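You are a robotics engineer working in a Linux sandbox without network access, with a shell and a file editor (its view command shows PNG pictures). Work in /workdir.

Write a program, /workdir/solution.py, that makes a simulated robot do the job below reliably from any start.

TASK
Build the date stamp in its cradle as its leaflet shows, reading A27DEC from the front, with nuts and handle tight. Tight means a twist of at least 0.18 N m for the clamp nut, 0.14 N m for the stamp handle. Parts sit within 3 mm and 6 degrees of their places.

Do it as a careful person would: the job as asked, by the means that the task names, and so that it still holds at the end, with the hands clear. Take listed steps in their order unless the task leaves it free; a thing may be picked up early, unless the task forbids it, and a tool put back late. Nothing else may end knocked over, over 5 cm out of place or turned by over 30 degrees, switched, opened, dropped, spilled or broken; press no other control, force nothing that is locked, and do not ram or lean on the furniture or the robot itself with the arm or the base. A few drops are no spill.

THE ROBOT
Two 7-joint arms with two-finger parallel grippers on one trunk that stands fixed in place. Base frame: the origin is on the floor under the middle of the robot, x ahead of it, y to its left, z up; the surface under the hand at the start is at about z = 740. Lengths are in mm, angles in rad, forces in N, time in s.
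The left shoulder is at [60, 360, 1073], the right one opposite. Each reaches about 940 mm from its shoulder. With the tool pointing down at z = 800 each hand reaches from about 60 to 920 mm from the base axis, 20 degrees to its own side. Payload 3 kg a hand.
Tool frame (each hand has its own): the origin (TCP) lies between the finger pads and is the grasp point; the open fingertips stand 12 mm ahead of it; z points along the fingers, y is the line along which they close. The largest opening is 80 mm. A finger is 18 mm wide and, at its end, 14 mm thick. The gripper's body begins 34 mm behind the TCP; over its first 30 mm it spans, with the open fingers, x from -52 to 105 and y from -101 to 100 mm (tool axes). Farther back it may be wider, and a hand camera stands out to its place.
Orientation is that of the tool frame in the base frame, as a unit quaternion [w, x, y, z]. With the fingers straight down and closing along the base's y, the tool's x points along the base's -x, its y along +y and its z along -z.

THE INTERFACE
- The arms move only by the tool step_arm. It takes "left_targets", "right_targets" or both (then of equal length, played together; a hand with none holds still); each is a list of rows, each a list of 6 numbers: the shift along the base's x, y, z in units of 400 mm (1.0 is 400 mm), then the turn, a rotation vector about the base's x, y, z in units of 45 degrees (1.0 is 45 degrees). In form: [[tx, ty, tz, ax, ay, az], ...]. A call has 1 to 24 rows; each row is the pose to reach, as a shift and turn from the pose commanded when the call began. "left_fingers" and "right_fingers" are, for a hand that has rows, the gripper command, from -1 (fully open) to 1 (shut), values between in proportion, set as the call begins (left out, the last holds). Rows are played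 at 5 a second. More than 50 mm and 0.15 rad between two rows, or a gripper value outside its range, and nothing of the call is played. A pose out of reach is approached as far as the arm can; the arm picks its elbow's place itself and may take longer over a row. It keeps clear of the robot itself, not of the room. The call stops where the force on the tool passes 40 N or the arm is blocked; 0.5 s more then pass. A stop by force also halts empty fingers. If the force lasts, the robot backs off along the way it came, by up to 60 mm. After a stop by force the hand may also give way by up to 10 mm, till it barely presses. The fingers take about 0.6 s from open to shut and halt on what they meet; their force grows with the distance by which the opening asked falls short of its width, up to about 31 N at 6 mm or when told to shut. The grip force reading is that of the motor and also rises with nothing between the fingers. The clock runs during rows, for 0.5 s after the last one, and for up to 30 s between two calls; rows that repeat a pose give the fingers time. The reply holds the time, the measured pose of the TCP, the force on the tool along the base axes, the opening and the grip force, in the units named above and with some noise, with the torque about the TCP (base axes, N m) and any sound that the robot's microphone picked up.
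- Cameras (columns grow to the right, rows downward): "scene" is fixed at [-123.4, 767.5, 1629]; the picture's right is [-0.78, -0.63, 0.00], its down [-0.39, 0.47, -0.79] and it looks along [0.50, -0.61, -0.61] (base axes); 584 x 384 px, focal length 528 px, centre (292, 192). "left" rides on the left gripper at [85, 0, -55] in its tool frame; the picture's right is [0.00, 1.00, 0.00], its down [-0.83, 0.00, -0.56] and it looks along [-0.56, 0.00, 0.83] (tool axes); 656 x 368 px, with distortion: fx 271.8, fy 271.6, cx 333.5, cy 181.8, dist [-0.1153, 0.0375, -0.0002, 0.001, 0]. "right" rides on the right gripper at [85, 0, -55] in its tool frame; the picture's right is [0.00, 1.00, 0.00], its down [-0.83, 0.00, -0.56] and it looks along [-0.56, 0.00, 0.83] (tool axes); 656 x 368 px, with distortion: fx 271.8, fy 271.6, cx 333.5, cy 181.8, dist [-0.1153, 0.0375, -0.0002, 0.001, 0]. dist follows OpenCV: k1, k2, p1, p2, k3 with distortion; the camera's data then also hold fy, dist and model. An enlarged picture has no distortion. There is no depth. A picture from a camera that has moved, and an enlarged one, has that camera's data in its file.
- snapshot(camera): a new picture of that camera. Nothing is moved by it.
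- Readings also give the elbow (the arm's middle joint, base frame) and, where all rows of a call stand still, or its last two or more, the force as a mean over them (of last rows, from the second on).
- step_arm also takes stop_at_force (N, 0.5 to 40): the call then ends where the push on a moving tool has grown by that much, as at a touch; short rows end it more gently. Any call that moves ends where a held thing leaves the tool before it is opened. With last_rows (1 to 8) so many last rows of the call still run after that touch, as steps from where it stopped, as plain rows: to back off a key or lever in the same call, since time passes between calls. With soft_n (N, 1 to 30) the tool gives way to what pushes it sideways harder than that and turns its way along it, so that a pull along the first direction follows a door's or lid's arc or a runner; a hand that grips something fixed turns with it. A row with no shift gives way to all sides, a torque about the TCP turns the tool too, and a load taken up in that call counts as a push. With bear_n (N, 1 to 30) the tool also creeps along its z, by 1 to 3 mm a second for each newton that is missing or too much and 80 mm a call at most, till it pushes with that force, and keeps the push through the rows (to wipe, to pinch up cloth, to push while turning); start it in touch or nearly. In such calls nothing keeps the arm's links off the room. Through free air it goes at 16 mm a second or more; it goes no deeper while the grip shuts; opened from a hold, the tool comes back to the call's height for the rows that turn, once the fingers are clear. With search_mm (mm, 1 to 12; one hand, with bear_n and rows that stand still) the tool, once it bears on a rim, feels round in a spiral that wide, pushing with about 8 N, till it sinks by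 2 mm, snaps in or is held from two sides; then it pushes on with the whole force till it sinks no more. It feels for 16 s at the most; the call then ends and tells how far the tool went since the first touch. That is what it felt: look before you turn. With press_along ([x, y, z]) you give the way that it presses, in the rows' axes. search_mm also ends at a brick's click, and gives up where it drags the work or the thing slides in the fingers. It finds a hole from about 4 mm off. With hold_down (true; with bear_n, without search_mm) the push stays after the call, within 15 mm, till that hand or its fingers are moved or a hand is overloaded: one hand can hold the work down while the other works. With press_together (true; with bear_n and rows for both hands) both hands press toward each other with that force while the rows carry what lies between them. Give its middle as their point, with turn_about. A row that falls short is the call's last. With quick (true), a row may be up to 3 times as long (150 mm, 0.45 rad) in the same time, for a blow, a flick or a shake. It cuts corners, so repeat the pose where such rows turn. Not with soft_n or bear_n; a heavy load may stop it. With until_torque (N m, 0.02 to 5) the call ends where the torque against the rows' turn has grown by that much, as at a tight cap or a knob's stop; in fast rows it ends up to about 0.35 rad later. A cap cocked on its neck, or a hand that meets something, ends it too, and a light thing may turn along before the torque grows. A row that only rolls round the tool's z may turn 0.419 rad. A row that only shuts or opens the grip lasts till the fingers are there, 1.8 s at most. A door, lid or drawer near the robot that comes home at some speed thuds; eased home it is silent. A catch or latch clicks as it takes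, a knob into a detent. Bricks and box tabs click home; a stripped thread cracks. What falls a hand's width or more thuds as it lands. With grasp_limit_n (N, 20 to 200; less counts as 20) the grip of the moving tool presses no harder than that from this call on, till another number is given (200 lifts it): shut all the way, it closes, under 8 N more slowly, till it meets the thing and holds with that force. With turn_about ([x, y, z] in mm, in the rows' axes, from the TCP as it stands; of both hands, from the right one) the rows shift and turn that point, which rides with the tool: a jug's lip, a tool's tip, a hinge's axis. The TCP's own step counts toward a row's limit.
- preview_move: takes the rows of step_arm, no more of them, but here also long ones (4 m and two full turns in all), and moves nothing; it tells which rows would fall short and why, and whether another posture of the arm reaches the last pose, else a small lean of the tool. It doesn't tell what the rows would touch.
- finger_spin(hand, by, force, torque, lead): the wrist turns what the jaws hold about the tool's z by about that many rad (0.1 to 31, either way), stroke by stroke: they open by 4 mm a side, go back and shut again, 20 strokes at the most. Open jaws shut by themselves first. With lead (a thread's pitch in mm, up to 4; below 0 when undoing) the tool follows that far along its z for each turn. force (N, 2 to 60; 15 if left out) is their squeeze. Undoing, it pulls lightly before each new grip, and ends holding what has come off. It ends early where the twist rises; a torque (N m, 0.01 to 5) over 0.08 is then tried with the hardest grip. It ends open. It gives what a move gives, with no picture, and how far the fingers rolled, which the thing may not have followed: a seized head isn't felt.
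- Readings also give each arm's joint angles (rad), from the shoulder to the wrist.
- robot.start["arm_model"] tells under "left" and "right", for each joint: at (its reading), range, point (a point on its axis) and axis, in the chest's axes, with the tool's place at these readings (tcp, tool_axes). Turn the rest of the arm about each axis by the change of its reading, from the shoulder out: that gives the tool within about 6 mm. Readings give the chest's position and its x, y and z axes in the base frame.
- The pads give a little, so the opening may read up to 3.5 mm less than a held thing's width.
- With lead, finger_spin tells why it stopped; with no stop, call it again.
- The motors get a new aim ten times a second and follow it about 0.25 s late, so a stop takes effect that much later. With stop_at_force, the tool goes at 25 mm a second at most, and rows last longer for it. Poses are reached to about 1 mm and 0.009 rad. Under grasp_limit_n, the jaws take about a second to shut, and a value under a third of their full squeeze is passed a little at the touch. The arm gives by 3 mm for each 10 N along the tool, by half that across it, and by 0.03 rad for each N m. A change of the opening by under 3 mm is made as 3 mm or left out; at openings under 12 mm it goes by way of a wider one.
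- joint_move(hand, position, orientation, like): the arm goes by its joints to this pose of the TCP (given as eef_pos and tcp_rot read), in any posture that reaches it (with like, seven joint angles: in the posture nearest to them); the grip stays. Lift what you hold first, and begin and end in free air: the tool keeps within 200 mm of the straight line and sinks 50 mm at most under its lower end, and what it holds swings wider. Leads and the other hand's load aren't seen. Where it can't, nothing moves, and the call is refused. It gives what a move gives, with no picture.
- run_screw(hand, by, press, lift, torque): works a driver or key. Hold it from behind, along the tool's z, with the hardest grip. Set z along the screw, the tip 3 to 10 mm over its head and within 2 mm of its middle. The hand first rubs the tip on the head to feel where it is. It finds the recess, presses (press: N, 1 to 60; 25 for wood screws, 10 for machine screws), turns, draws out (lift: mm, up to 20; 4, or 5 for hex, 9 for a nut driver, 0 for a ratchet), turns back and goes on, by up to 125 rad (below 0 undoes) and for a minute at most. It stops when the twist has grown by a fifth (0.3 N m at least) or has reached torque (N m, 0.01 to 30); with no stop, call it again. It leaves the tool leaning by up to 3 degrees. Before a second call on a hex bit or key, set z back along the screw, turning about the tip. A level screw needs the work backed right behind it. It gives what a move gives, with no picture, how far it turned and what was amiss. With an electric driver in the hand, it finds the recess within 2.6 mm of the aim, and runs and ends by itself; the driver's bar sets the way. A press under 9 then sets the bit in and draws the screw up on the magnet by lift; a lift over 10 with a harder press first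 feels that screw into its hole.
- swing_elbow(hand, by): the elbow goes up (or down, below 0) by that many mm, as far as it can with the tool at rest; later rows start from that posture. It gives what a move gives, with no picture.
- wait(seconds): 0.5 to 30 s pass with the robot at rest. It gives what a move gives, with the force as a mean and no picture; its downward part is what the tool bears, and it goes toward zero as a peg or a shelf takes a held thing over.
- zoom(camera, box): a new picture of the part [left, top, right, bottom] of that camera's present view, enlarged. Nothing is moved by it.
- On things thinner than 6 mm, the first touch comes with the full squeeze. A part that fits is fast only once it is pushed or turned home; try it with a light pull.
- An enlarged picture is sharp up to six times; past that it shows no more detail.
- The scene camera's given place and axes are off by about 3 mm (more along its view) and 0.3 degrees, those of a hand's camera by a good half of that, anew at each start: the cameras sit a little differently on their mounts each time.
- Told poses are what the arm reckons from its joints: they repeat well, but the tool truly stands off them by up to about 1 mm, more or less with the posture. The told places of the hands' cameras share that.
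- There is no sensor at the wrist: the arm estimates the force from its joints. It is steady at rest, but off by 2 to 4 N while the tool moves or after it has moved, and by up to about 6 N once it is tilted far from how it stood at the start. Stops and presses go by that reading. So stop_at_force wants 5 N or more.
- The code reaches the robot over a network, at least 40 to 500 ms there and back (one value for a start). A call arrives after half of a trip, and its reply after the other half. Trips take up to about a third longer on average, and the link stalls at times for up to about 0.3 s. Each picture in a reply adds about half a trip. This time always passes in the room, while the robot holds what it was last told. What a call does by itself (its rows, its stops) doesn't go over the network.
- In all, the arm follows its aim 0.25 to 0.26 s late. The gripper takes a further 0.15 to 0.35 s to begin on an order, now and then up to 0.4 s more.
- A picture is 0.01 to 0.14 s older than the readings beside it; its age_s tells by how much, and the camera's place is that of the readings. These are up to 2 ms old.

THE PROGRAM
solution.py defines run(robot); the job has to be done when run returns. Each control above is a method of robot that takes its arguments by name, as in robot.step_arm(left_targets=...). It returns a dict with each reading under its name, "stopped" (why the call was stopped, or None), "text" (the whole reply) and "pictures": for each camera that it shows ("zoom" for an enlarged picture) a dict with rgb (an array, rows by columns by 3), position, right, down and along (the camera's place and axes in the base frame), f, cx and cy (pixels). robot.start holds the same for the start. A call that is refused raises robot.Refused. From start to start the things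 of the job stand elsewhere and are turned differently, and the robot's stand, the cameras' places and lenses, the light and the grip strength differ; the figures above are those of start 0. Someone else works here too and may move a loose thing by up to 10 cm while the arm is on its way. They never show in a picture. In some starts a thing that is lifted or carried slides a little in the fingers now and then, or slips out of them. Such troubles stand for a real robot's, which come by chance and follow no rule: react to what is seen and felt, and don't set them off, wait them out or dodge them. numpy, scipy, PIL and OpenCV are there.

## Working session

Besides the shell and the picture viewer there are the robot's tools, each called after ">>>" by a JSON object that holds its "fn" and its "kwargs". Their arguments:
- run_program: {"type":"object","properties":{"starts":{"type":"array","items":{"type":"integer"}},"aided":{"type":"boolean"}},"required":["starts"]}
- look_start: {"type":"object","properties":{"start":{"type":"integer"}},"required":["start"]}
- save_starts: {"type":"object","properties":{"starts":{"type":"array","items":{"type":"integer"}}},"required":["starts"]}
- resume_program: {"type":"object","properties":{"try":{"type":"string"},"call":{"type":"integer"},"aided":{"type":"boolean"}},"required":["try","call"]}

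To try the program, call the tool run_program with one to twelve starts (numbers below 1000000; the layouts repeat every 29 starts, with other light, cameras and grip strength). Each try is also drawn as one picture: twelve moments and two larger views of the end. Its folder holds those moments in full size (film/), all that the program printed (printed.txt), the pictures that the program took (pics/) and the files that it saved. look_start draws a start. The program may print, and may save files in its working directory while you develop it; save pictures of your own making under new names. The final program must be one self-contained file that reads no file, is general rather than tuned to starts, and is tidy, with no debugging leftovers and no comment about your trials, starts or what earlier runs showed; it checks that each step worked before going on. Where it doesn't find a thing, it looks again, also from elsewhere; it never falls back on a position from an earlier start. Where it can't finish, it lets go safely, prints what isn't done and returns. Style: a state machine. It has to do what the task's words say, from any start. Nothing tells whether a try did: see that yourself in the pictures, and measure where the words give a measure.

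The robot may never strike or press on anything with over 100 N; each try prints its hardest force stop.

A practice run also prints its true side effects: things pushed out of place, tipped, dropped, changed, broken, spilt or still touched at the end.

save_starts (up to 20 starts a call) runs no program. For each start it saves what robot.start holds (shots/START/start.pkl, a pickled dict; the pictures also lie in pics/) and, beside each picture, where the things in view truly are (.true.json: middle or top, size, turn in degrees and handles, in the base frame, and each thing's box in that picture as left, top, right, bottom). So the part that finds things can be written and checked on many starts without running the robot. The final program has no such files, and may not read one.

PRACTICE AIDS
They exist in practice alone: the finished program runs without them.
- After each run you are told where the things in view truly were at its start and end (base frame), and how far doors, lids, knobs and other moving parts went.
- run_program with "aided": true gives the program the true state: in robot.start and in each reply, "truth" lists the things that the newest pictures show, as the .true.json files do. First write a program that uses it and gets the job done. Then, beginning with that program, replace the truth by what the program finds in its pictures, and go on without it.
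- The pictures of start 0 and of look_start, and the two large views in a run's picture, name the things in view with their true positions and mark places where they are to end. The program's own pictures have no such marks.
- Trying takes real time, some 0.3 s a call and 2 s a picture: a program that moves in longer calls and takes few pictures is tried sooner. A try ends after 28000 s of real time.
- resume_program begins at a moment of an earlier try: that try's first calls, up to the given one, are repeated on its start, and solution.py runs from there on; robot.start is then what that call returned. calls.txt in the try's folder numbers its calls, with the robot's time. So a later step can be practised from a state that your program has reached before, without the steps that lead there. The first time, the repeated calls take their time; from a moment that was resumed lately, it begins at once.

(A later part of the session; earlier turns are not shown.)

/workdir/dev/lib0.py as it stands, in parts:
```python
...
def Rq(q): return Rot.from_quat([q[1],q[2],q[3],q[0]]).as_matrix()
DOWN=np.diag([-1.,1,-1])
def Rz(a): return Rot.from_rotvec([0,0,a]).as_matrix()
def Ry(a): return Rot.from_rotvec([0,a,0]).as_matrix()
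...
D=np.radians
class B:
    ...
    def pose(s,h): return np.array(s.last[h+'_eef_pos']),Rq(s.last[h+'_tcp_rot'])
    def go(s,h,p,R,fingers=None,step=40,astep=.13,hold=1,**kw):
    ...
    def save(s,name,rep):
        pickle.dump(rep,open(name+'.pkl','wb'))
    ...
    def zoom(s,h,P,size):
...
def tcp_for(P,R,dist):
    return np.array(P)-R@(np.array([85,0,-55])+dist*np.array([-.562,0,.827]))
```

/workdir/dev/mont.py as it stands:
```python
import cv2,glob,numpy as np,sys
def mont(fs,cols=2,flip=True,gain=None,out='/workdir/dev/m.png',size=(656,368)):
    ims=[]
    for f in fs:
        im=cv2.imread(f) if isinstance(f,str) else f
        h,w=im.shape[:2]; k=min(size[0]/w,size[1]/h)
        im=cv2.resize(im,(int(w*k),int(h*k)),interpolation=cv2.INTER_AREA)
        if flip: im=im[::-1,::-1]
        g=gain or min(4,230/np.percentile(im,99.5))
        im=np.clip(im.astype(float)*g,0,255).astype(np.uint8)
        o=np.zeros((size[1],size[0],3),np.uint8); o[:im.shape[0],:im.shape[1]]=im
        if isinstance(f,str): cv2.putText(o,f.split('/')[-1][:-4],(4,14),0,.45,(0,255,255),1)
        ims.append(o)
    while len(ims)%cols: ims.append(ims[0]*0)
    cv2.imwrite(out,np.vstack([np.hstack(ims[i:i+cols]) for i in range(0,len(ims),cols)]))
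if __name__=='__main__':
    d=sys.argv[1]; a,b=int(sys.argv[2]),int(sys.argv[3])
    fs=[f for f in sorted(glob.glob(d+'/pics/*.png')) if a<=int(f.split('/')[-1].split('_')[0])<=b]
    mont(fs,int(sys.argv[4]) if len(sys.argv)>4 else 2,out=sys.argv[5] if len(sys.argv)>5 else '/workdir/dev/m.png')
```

View /workdir/dev/m.png

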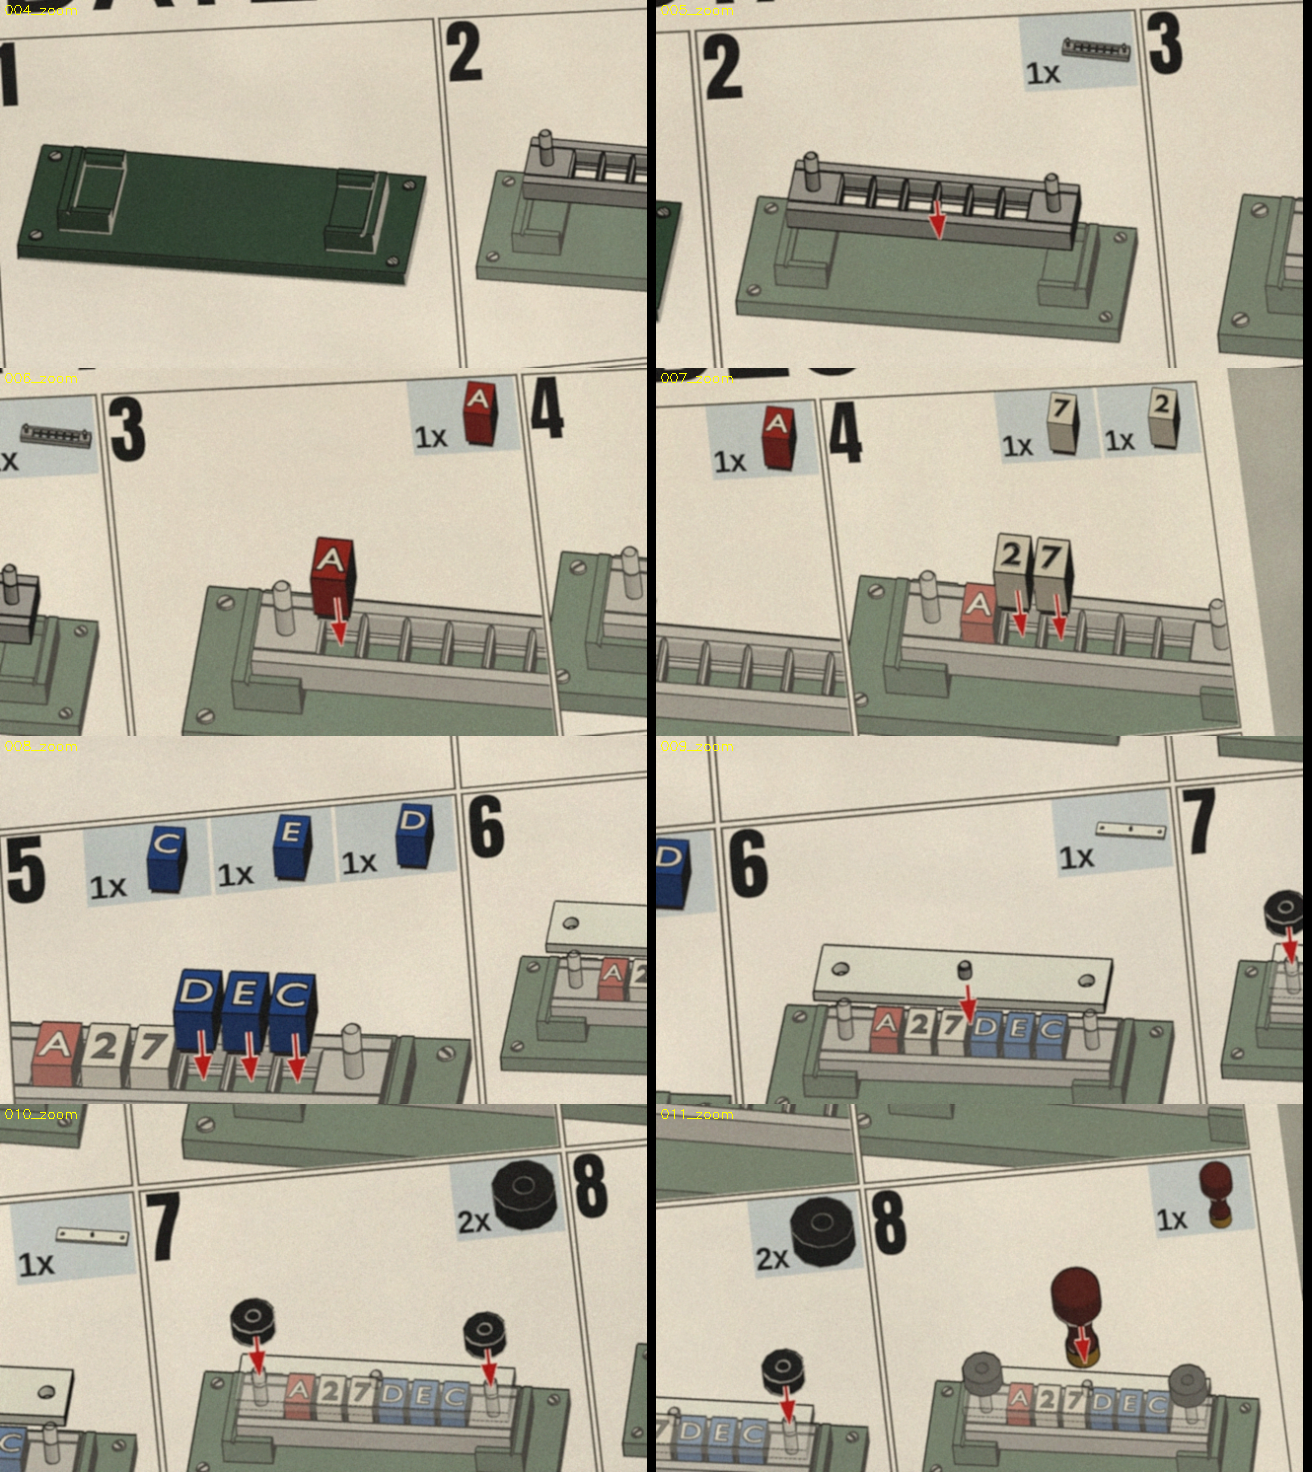

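View /workdir/dev/m2.png

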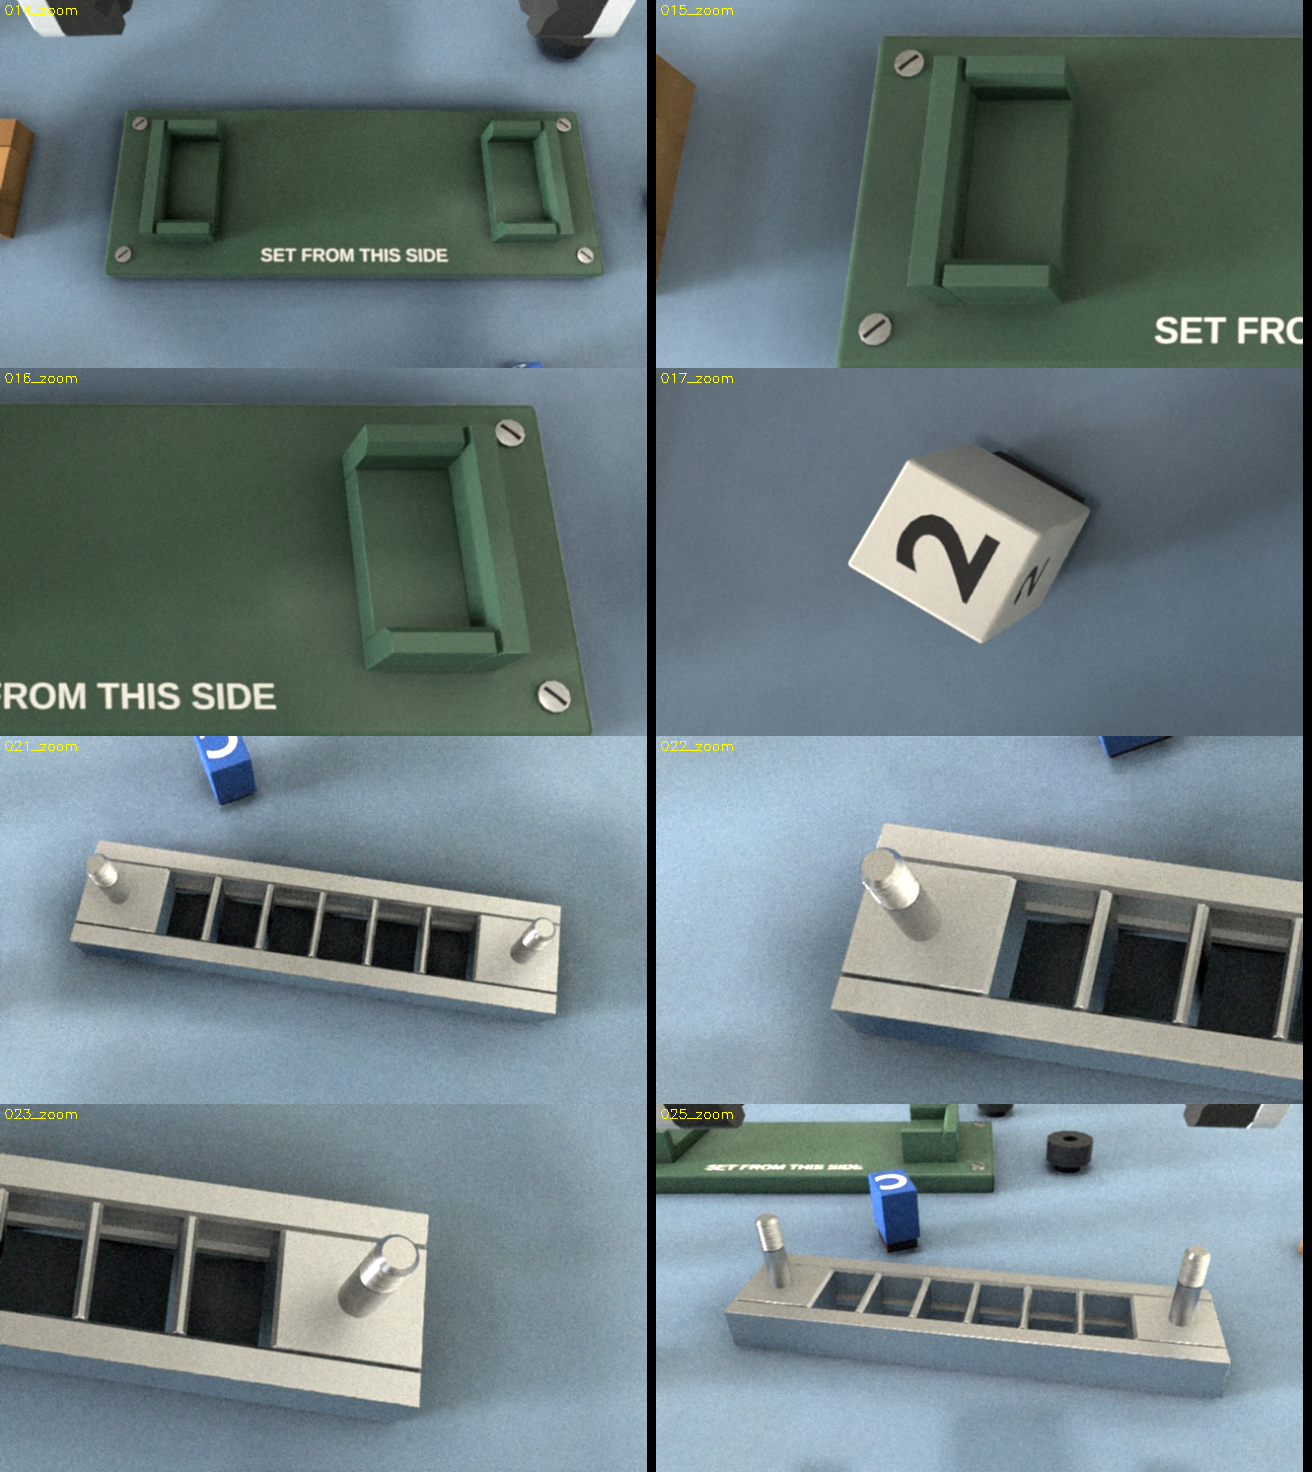

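View /workdir/dev/m3.png

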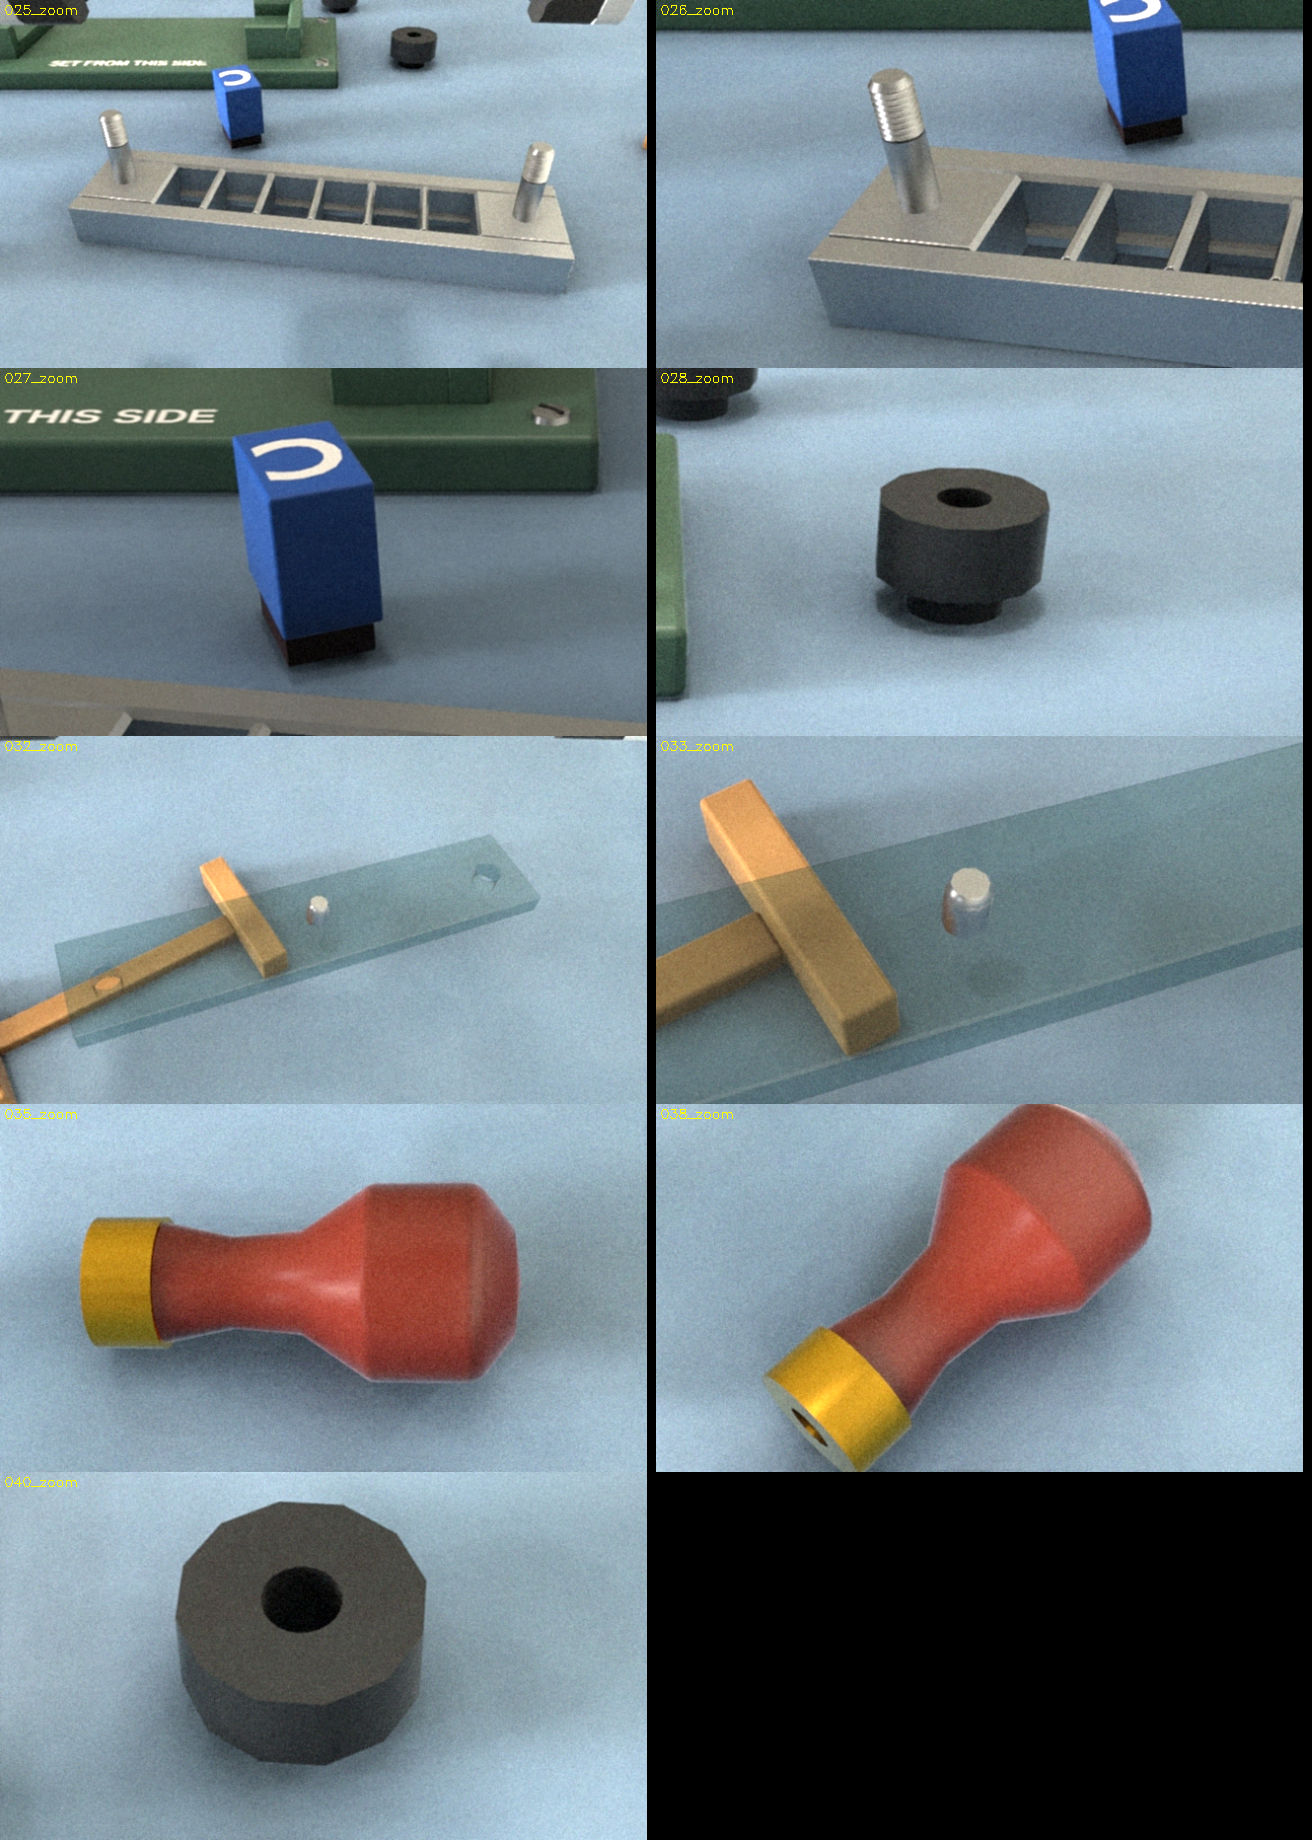

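```bash
cd /workdir && cat dev/lib0.py > solution.py; cat >> solution.py <<'EOF'
def run(robot):
    b=B(robot); out=[]
    for h,o,sg in (('left','right',1),('right','left',-1)):
        b.go(o,[450,-sg*450,1050],DOWN)
        C=np.array([640,-60,750.])
        for yaw,tilt,dist in ((0,0,300),(0,0,190),(-75,0,260),(75,0,260),(0,34,260),(0,-15,260),(sg*90,30,260)):
            R=Rz(D(yaw))@Ry(D(tilt))@DOWN
            p=tcp_for(C,R,dist)
            r=b.go(h,p,R); e=[]
            for k in range(3):
                q,Q=b.pose(h); e.append((np.round(q-p,1).tolist(),np.round(Rot.from_matrix(Q@R.T).as_rotvec()*1000).tolist(),b.last['clock']))
                if k<2: b.go(h,p,R,hold=0)
            print(h,yaw,tilt,e,b.last[h+'_joint angles'],b.last[h+'_ft_force'],b.last['stopped'])
            z=b.zoom(h,C,300 if yaw==0 else 480)
            out.append((h,dict(b.last),z['pictures']['zoom']))
        r=b.go(h,[640,-60,900],DOWN)
        for rows in ([[0,0,-.3,0,0,2]],[[0,0,-.3,0,0,-2]],[[.3,-.2*sg,-.3,0,0,0]],[[0,0,0,0,0,5]],[[.9,-.2*sg,-.3,0,0,0]]):
            r=robot.preview_move(**{h+'_targets':rows}); print(rows,r)
        b.go(h,[500,sg*350,1050],DOWN)
    b.save('cal',out)
EOF
```

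```text
(no output)
```

>>> {"fn": "run_program", "kwargs": {"starts": [0]}}

```text
start 0: the program ran to its end; ended at 85 s after 72 calls; force stops 0; side effects: none; picture: runs/005_start0/film.png
truly, at the start (base frame, mm): type frame middle [476.0, -179.0, 762.0], turned 81.0 degrees; letter a type middle [723.0, 314.0, 756.0], turned -130.0 degrees; figure two type middle [520.0, 26.0, 756.0], turned -26.0 degrees; figure seven type middle [448.0, -22.0, 756.0], turned 172.0 degrees; letter d type middle [726.0, 161.0, 756.0], turned -143.0 degrees; letter e type middle [455.0, 88.0, 756.0], turned 67.0 degrees; letter c type middle [542.0, -143.0, 756.0], turned 112.0 degrees; clear cover middle [557.0, -459.0, 759.0], turned 113.0 degrees; clamp nut middle [724.0, -193.0, 749.0], turned 29.0 degrees; clamp nut middle [628.0, -234.0, 749.0], turned -110.0 degrees; stamp handle middle [790.0, -415.0, 755.0], turned 85.0 degrees; cover rest middle [540.0, -388.0, 746.0], turned -58.0 degrees; letter b type middle [640.0, 230.0, 762.0], turned -90.0 degrees; figure four type middle [520.0, 170.0, 762.0], turned -90.0 degrees; figure three type middle [520.0, 210.0, 762.0], turned -90.0 degrees; letter holder middle [640.0, 190.0, 749.0], turned -90.0 degrees
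truly, at the end (base frame, mm): type frame middle [476.0, -179.0, 762.0], turned 81.0 degrees; letter a type middle [723.0, 314.0, 756.0], turned -130.0 degrees; figure two type middle [520.0, 26.0, 756.0], turned -26.0 degrees; figure seven type middle [448.0, -22.0, 756.0], turned 172.0 degrees; letter d type middle [726.0, 161.0, 756.0], turned -143.0 degrees; letter e type middle [455.0, 88.0, 756.0], turned 67.0 degrees; letter c type middle [542.0, -143.0, 756.0], turned 112.0 degrees; clear cover middle [557.0, -459.0, 759.0], turned 113.0 degrees; clamp nut middle [724.0, -193.0, 749.0], turned 29.0 degrees; clamp nut middle [628.0, -234.0, 749.0], turned -110.0 degrees; stamp handle middle [790.0, -415.0, 755.0], turned 85.0 degrees; cover rest middle [540.0, -388.0, 746.0], turned -58.0 degrees; figure three type middle [520.0, 210.0, 762.0], turned -90.0 degrees; figure holder middle [520.0, 190.0, 749.0], turned -90.0 degrees; figure four type middle [520.0, 170.0, 762.0], turned -90.0 degrees; letter b type middle [640.0, 230.0, 762.0], turned -90.0 degrees
377180540155 215.07724587294996
right -75 0 [([0.1, -0.6, -0.1], [2.0, -1.0, -4.0], 54.4), ([-0.9, 0.1, -0.2], [2.0, -1.0, -4.0], 55.2), ([1.1, -0.1, -0.0], [2.0, -1.0, 5.0], 56.0)] [0.569, 0.543, -0.003, 1.728, 0.003, 0.869, 1.866] [1.4, -1.5, -1.4] None
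1.19 times; it has an f, cx and cy of its own 331.8352799947065 181.65405143038356 251.15308287685124
right 75 0 [([-0.5, 0.1, 0.4], [-3.0, -10.0, -2.0], 61.2), ([-0.3, 0.1, 0.3], [-1.0, 4.0, -2.0], 62.0), ([0.3, -0.9, -0.8], [-1.0, 4.0, -2.0], 62.8)] [0.03, 0.428, 0.393, 1.963, -0.223, 0.796, -0.759] [0.6, 2.5, -1.8] None
1.19 times; it has an f, cx and cy of its own 333.5158907777961 183.2713070494102 251.12420626092427
right 0 34 [([-0.9, 0.2, 0.5], [3.0, -5.0, 10.0], 66.2), ([-0.8, 0.1, 0.5], [3.0, -5.0, 10.0], 67.0), ([-1.6, -0.7, -0.7], [-2.0, 1.0, -1.0], 68.0)] [0.319, 1.227, 0.202, 0.489, 0.056, 1.977, 0.452] [2.1, 2.2, -0.3] None
1.99 times; it has an f, cx and cy of its own 334.6172190377829 183.73062195582494 157.25772078322115
right 0 -15 [([1.5, 0.1, 0.1], [4.0, 1.0, 1.0], 70.8), ([-0.0, 1.1, 0.4], [-4.0, -3.0, 1.0], 71.6), ([-0.2, -0.5, -0.6], [4.0, 1.0, 1.0], 72.4)] [0.45, 0.274, 0.098, 2.304, -0.445, 0.372, 0.942] [0.9, 0.1, -0.7] None
1.99 times; it has an f, cx and cy of its own 333.3956037004759 182.68834913321868 156.95843624609324
right -90 30 [([0.2, -0.5, -0.0], [-1.0, 6.0, -4.0], 76.2), ([-0.3, -0.0, 0.5], [3.0, -1.0, 4.0], 77.0), ([-0.5, 0.1, 0.2], [1.0, 1.0, 3.0], 77.8)] [0.138, 0.424, 0.243, 1.976, 0.658, 0.674, 1.41] [-0.9, -0.7, -1.5] None
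1.19 times; it has an f, cx and cy of its own 334.22151209108324 182.10532265268768 250.74069640859372
[[0, 0, -0.3, 0, 0, 2]] {'stopped': None, 'text': 'every row is in reach', 'every row is in reach': '', 'pictures': {}}
[[0, 0, -0.3, 0, 0, -2]] {'stopped': None, 'text': 'every row is in reach', 'every row is in reach': '', 'pictures': {}}
[[0.3, 0.2, -0.3, 0, 0, 0]] {'stopped': None, 'text': 'every row is in reach', 'every row is in reach': '', 'pictures': {}}
[[0, 0, 0, 0, 0, 5]] {'stopped': None, 'text': 'every row is in reach', 'every row is in reach': '', 'pictures': {}}
[[0.9, 0.2, -0.3, 0, 0, 0]] {'stopped': None, 'text': 'right hand would fall short: row 1 (row 1: the arm is stretched; short by 221.0 mm and 0.0 rad; no clear posture reaches the last pose from here)', 'right hand would fall short': 'row 1 (row 1: the arm is stretched; short by 221.0 mm and 0.0 rad; no clear posture reaches the last pose from here)', 'pictures': {}}
```

```bash
cd /workdir && ls runs; grep -v "times;" runs/005_start0/printed.txt | cut -c1-900; ls runs/005_start0
```

```text
003_start0
004_start0
005_start0
left 0 0 [([0.2, -0.3, -0.1], [0.0, 0.0, 2.0], 4.3), ([0.2, 0.1, 0.1], [0.0, 0.0, 2.0], 5.2), ([0.2, 0.0, 0.1], [0.0, -2.0, -6.0], 6.0)] [0.51, 0.45, 0.215, 1.796, -0.119, 0.906, 0.77] [-1.7, -1.3, -1.9] None
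left 0 0 [([-0.5, 0.4, -0.3], [2.0, 2.0, 2.0], 7.5), ([-0.3, -0.3, -0.2], [2.0, 2.0, 2.0], 8.3), ([-0.2, -0.1, -0.0], [2.0, 2.0, 2.0], 9.1)] [0.504, 0.73, 0.169, 1.583, -0.152, 0.843, 0.733] [-1.5, -0.8, -0.2] None
left -75 0 [([0.7, -0.0, 0.8], [-0.0, 3.0, -4.0], 12.2), ([0.1, 0.9, -0.3], [-0.0, 3.0, -1.0], 13.1), ([-0.1, -0.6, -0.2], [-0.0, 3.0, -1.0], 13.9)] [0.204, 0.592, 0.422, 1.712, -0.293, 0.902, -0.565] [-0.7, -0.8, -0.6] None
left 75 0 [([-0.1, -0.4, 0.3], [3.0, -0.0, 1.0], 19.2), ([-0.1, -0.1, -0.0], [3.0, -0.0, 1.0], 20.3), ([-0.1, -0.1, -0.0], [3.0, -0.0, 1.0], 21.1)] [0.737, 0.775, -0.044, 1.33, 0.031, 1.04, 1.998] [0.6, 0.6, -2.2] None
left 0 34 [([-18.6, -18.5, -2.9], [128.0, -163.0, 413.0], 23.5), ([-18.7, -18.5, -2.4], [129.0, -161.0, 414.0], 24.3), ([-19.5, -16.2, -2.4], [123.0, -156.0, 397.0], 25.1)] [0.48, 1.234, 0.229, 0.489, 0.086, 1.731, 1.016] [-0.8, -1.0, 0.8] None
left 0 -15 [([0.5, -0.4, 0.1], [-3.0, -3.0, 4.0], 27.7), ([0.1, 0.6, -0.2], [5.0, 3.0, -5.0], 28.5), ([-0.3, -1.1, -0.1], [-3.0, -1.0, 4.0], 29.3)] [0.599, 0.447, 0.138, 2.014, -0.469, 0.531, 1.112] [-1.2, -0.2, -1.1] None
left 90 30 [([0.3, 0.6, 0.3], [2.0, -1.0, 2.0], 33.0), ([-0.6, -0.3, -0.7], [1.0, 1.0, -3.0], 33.8), ([0.3, 0.5, 0.5], [-3.0, -6.0, 0.0], 34.6)] [0.271, 0.56, 0.3, 1.799, 0.543, 0.6, 1.653] [-1.9, 1.0, 0.2] None
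[[0, 0, -0.3, 0, 0, 2]] {'stopped': None, 'text': 'every row is in reach', 'every row is in reach': '', 'pictures': {}}
[[0, 0, -0.3, 0, 0, -2]] {'stopped': None, 'text': 'every row is in reach', 'every row is in reach': '', 'pictures': {}}
[[0.3, -0.2, -0.3, 0, 0, 0]] {'stopped': None, 'text': 'left hand would fall short: row 1 (row 1: the arm is stretched; short by 71.0 mm and 0.0 rad; no clear posture reaches the last pose from here)', 'left hand would fall short': 'row 1 (row 1: the arm is stretched; short by 71.0 mm and 0.0 rad; no clear posture reaches the last pose from here)', 'pictures': {}}
[[0, 0, 0, 0, 0, 5]] {'stopped': None, 'text': 'left hand would fall short: row 1 (row 1: joint 7 at its end (1 is at the shoulder); short by 0.0 mm and 1.92 rad; another posture of the arm reaches the last pose)', 'left hand would fall short': 'row 1 (row 1: joint 7 at its end (1 is at the shoulder); short by 0.0 mm and 1.92 rad; another posture of the arm reaches the last pose)', 'pictures': {}}
[[0.9, -0.2, -0.3, 0, 0, 0]] {'stopped': None, 'text': 'left hand would fall short: row 1 (row 1: the arm is stretched; short by 285.0 mm and 0.0 rad; no clear posture reaches the last pose from here)', 'left hand would fall short': 'row 1 (row 1: the arm is stretched; short by 285.0 mm and 0.0 rad; no clear posture reaches the last pose from here)', 'pictures': {}}
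right 0 0 [([0.1, 0.2, -0.1], [0.0, 0.0, 2.0], 46.5), ([0.1, -0.1, 0.0], [0.0, 0.0, 2.0], 47.3), ([0.1, -0.1, 0.0], [0.0, 0.0, -8.0], 48.1)] [0.276, 0.264, 0.276, 2.086, -0.099, 0.805, 0.62] [1.1, -0.3, -1.3] None
right 0 0 [([-0.4, -0.2, -0.4], [0.0, 0.0, 2.0], 49.6), ([0.4, 0.5, 0.9], [0.0, -2.0, 2.0], 50.4), ([0.1, 0.4, -0.3], [0.0, -2.0, 2.0], 51.2)] [0.288, 0.562, 0.216, 1.888, -0.178, 0.707, 0.607] [0.9, 0.1, -0.9] None
right -75 0 [([0.1, -0.6, -0.1], [2.0, -1.0, -4.0], 54.4), ([-0.9, 0.1, -0.2], [2.0, -1.0, -4.0], 55.2), ([1.1, -0.1, -0.0], [2.0, -1.0, 5.0], 56.0)] [0.569, 0.543, -0.003, 1.728, 0.003, 0.869, 1.866] [1.4, -1.5, -1.4] None
right 75 0 [([-0.5, 0.1, 0.4], [-3.0, -10.0, -2.0], 61.2), ([-0.3, 0.1, 0.3], [-1.0, 4.0, -2.0], 62.0), ([0.3, -0.9, -0.8], [-1.0, 4.0, -2.0], 62.8)] [0.03, 0.428, 0.393, 1.963, -0.223, 0.796, -0.759] [0.6, 2.5, -1.8] None
right 0 34 [([-0.9, 0.2, 0.5], [3.0, -5.0, 10.0], 66.2), ([-0.8, 0.1, 0.5], [3.0, -5.0, 10.0], 67.0), ([-1.6, -0.7, -0.7], [-2.0, 1.0, -1.0], 68.0)] [0.319, 1.227, 0.202, 0.489, 0.056, 1.977, 0.452] [2.1, 2.2, -0.3] None
right 0 -15 [([1.5, 0.1, 0.1], [4.0, 1.0, 1.0], 70.8), ([-0.0, 1.1, 0.4], [-4.0, -3.0, 1.0], 71.6), ([-0.2, -0.5, -0.6], [4.0, 1.0, 1.0], 72.4)] [0.45, 0.274, 0.098, 2.304, -0.445, 0.372, 0.942] [0.9, 0.1, -0.7] None
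right -90 30 [([0.2, -0.5, -0.0], [-1.0, 6.0, -4.0], 76.2), ([-0.3, -0.0, 0.5], [3.0, -1.0, 4.0], 77.0), ([-0.5, 0.1, 0.2], [1.0, 1.0, 3.0], 77.8)] [0.138, 0.424, 0.243, 1.976, 0.658, 0.674, 1.41] [-0.9, -0.7, -1.5] None
[[0, 0, -0.3, 0, 0, 2]] {'stopped': None, 'text': 'every row is in reach', 'every row is in reach': '', 'pictures': {}}
[[0, 0, -0.3, 0, 0, -2]] {'stopped': None, 'text': 'every row is in reach', 'every row is in reach': '', 'pictures': {}}
[[0.3, 0.2, -0.3, 0, 0, 0]] {'stopped': None, 'text': 'every row is in reach', 'every row is in reach': '', 'pictures': {}}
[[0, 0, 0, 0, 0, 5]] {'stopped': None, 'text': 'every row is in reach', 'every row is in reach': '', 'pictures': {}}
[[0.9, 0.2, -0.3, 0, 0, 0]] {'stopped': None, 'text': 'right hand would fall short: row 1 (row 1: the arm is stretched; short by 221.0 mm and 0.0 rad; no clear posture reaches the last pose from here)', 'right hand would fall short': 'row 1 (row 1: the arm is stretched; short by 221.0 mm and 0.0 rad; no clear posture reaches the last pose from here)', 'pictures': {}}
cal.pkl
calls.txt
film
film.png
pics
printed.txt
solution.py
```

```bash
cd /workdir && cat > dev/c1.py <<'EOF'
import sys; sys.path.insert(0,'/workdir/dev')
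from lib0 import *
from mont import mont
np.set_printoptions(suppress=True,precision=2,linewidth=160)
d=pickle.load(open('runs/005_start0/cal.pkl','rb'))
ims=[]
for h,r,c in d:
    R=Rq(r[h+'_tcp_rot']); p=np.array(r[h+'_eef_pos'])
    Rc=np.c_[c['right'],c['down'],c['along']]
    a=np.arcsin(.5625); M=np.array([[0,-np.cos(a),-np.sin(a)],[1,0,0],[0,-np.sin(a),np.cos(a)]])
    R2=Rc@M.T
    print(h,R.T@(c['position']-p),R2.T@(c['position']-p),c['position']-p-R2@[85,0,-55],Rot.from_matrix(R.T@R2).as_rotvec()*1000)
EOF
python3 dev/c1.py; python3 dev/mont.py runs/005_start0 1 35 2
```

```text
left [ 84.9    0.69 -54.67] [ 84.9    0.69 -54.66] [ 0.11  0.69 -0.33] [-0.    0.06  0.02]
left [ 84.81   0.48 -54.33] [ 84.71   0.53 -54.49] [ 0.29  0.55 -0.51] [-0.13 -1.86 -0.64]
left [ 84.93   0.48 -54.37] [ 84.92   0.54 -54.39] [ 0.53  0.06 -0.61] [-1.11 -0.21  0.09]
left [ 84.95   0.48 -54.64] [ 84.84   0.51 -54.8 ] [-0.45  0.29 -0.19] [ 0.35 -1.91 -0.62]
left [ 84.69   0.17 -54.51] [ 84.62   0.24 -54.63] [ 0.07  0.34 -0.48] [ 1.06 -1.31 -1.54]
left [ 84.85   0.68 -54.52] [ 84.77   0.88 -54.64] [ 0.31  0.87 -0.29] [-0.77 -1.37 -1.83]
left [ 84.84   0.58 -54.79] [ 84.9   0.5 -54.7] [-0.5  -0.06 -0.32] [ 1.82  1.08 -0.2 ]
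right [ 85.61   1.12 -54.6 ] [ 85.58   1.26 -54.66] [-0.57  1.25 -0.35] [-0.28 -0.61 -1.45]
right [ 85.49   1.07 -54.77] [ 85.51   1.13 -54.74] [-0.5   1.13 -0.26] [-0.52  0.34 -0.41]
right [ 85.74   0.68 -54.79] [ 85.78   0.97 -54.74] [ 0.73  1.   -0.27] [-1.1   0.67 -2.67]
right [ 85.53   0.87 -54.63] [ 85.48   0.98 -54.7 ] [-1.07 -0.22 -0.3 ] [ 0.56 -0.82 -1.62]
right [ 85.86   1.01 -54.81] [ 85.78   1.23 -54.92] [-0.7   1.23  0.37] [-0.11 -1.29 -2.52]
right [ 85.35   0.57 -54.84] [ 85.32   0.62 -54.88] [-0.29  0.63 -0.2 ] [ 0.22 -0.42 -0.79]
right [ 85.94   1.29 -54.81] [ 85.94   1.58 -54.81] [1.58 0.91 0.3 ] [-1.13  0.   -2.76]
```

View /workdir/dev/m.png

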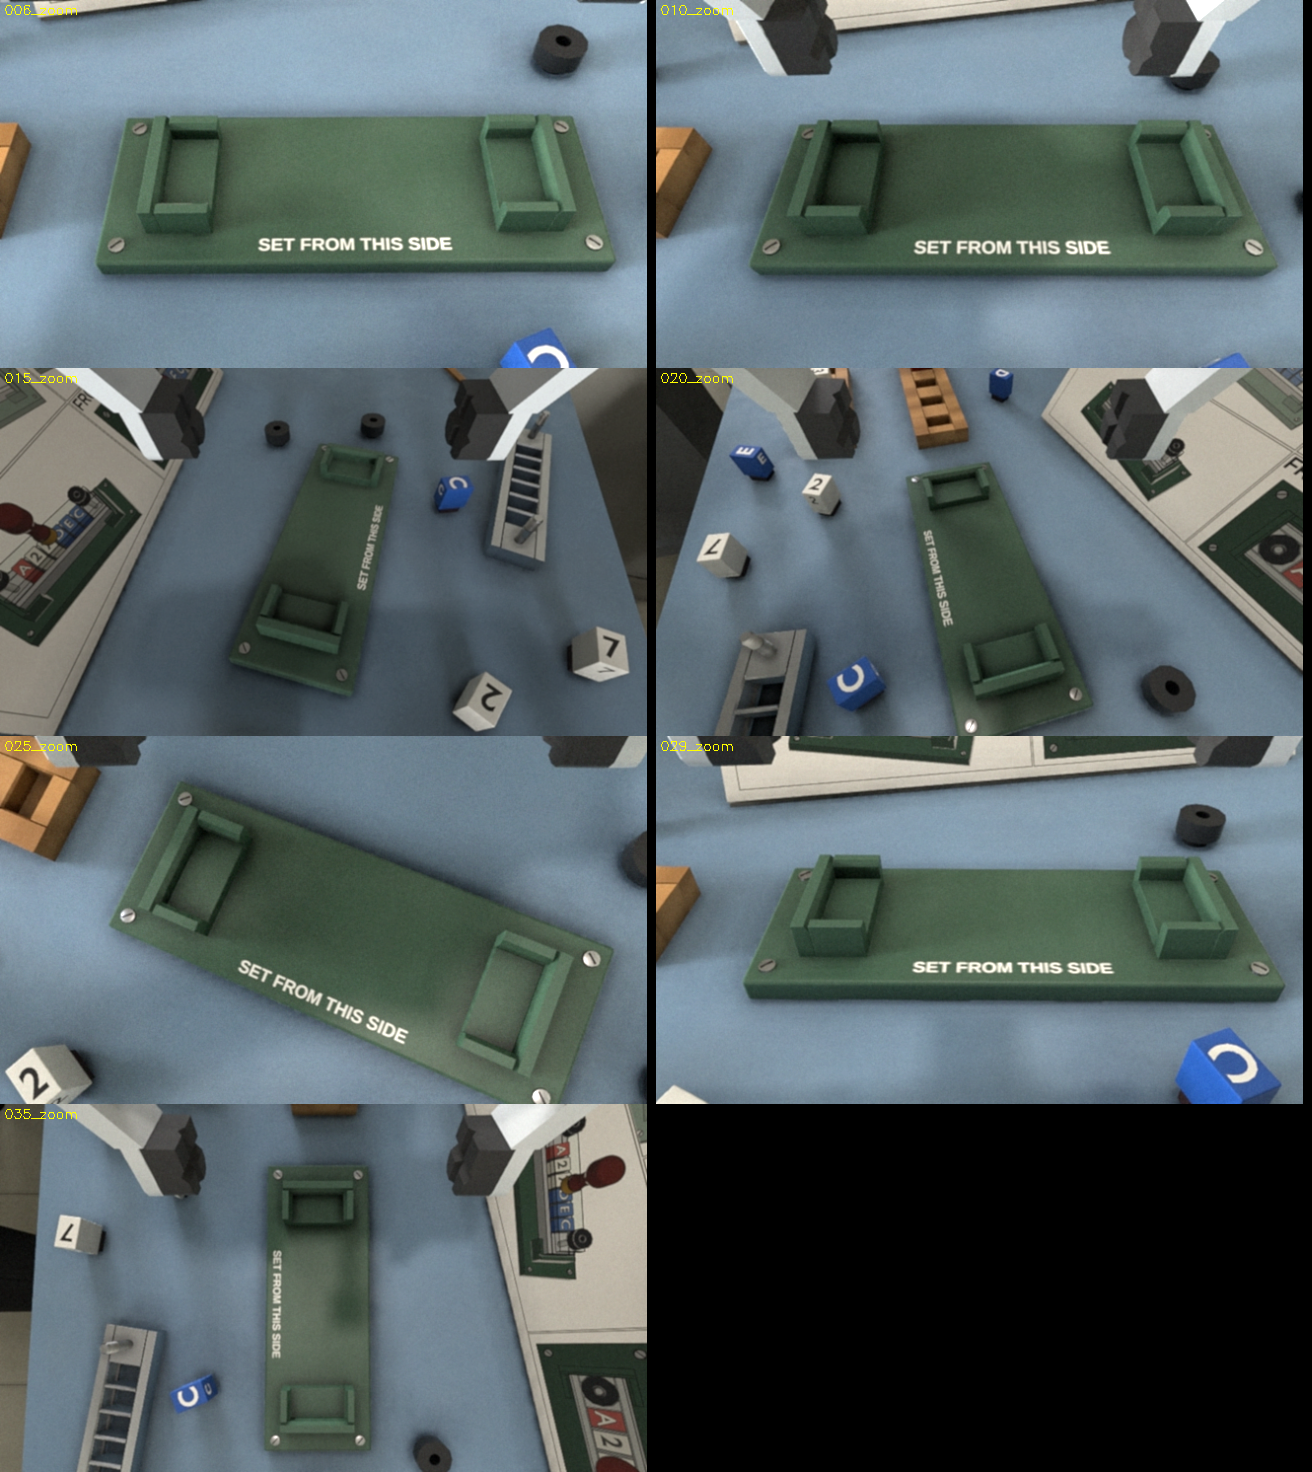

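```bash
cd /workdir && cat > dev/vis0.py <<'EOF'
import sys; sys.path.insert(0,'/workdir/dev')
from lib0 import *
from mont import mont
from scipy.optimize import least_squares
np.set_printoptions(suppress=True,precision=2,linewidth=160)
class V:
    def __init__(s,c,corr=np.zeros(6)):
        s.rgb=c['rgb']; R=np.c_[c['right'],c['down'],c['along']]; u,_,vt=np.linalg.svd(R); R=u@vt
        s.C=c['position']+R@corr[:3]; s.R=R@Rot.from_rotvec(corr[3:6]).as_matrix(); s.f=c['f']*(1+(corr[6] if len(corr)>6 else 0)); s.c=np.array([c['cx'],c['cy']])-.5
    def proj(s,P):
        q=(np.asarray(P)-s.C)@s.R
        return q[...,:2]/q[...,2:]*s.f+s.c
    def ortho(s,O,ex,ey,w,h,res):
        a,b=np.meshgrid((np.arange(w)-(w-1)/2)*res,(np.arange(h)-(h-1)/2)*res)
        uv=s.proj(np.asarray(O)+a[...,None]*np.asarray(ex)+b[...,None]*np.asarray(ey)).astype(np.float32)
        return cv2.remap(s.rgb,uv[...,0],uv[...,1],cv2.INTER_CUBIC)
EOF
cat > dev/c2.py <<'EOF'
from vis0 import *
d=pickle.load(open('runs/005_start0/cal.pkl','rb'))
ims=[V(c).ortho([640,-60,750],[0,-1,0],[-1,0,0],1300,500,.2)[...,::-1] for h,r,c in d]
mont([ims[i] for i in (0,6,11)],1,flip=False,size=(1300,500))
EOF
python3 dev/c2.py
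```

```text
(no output)
```

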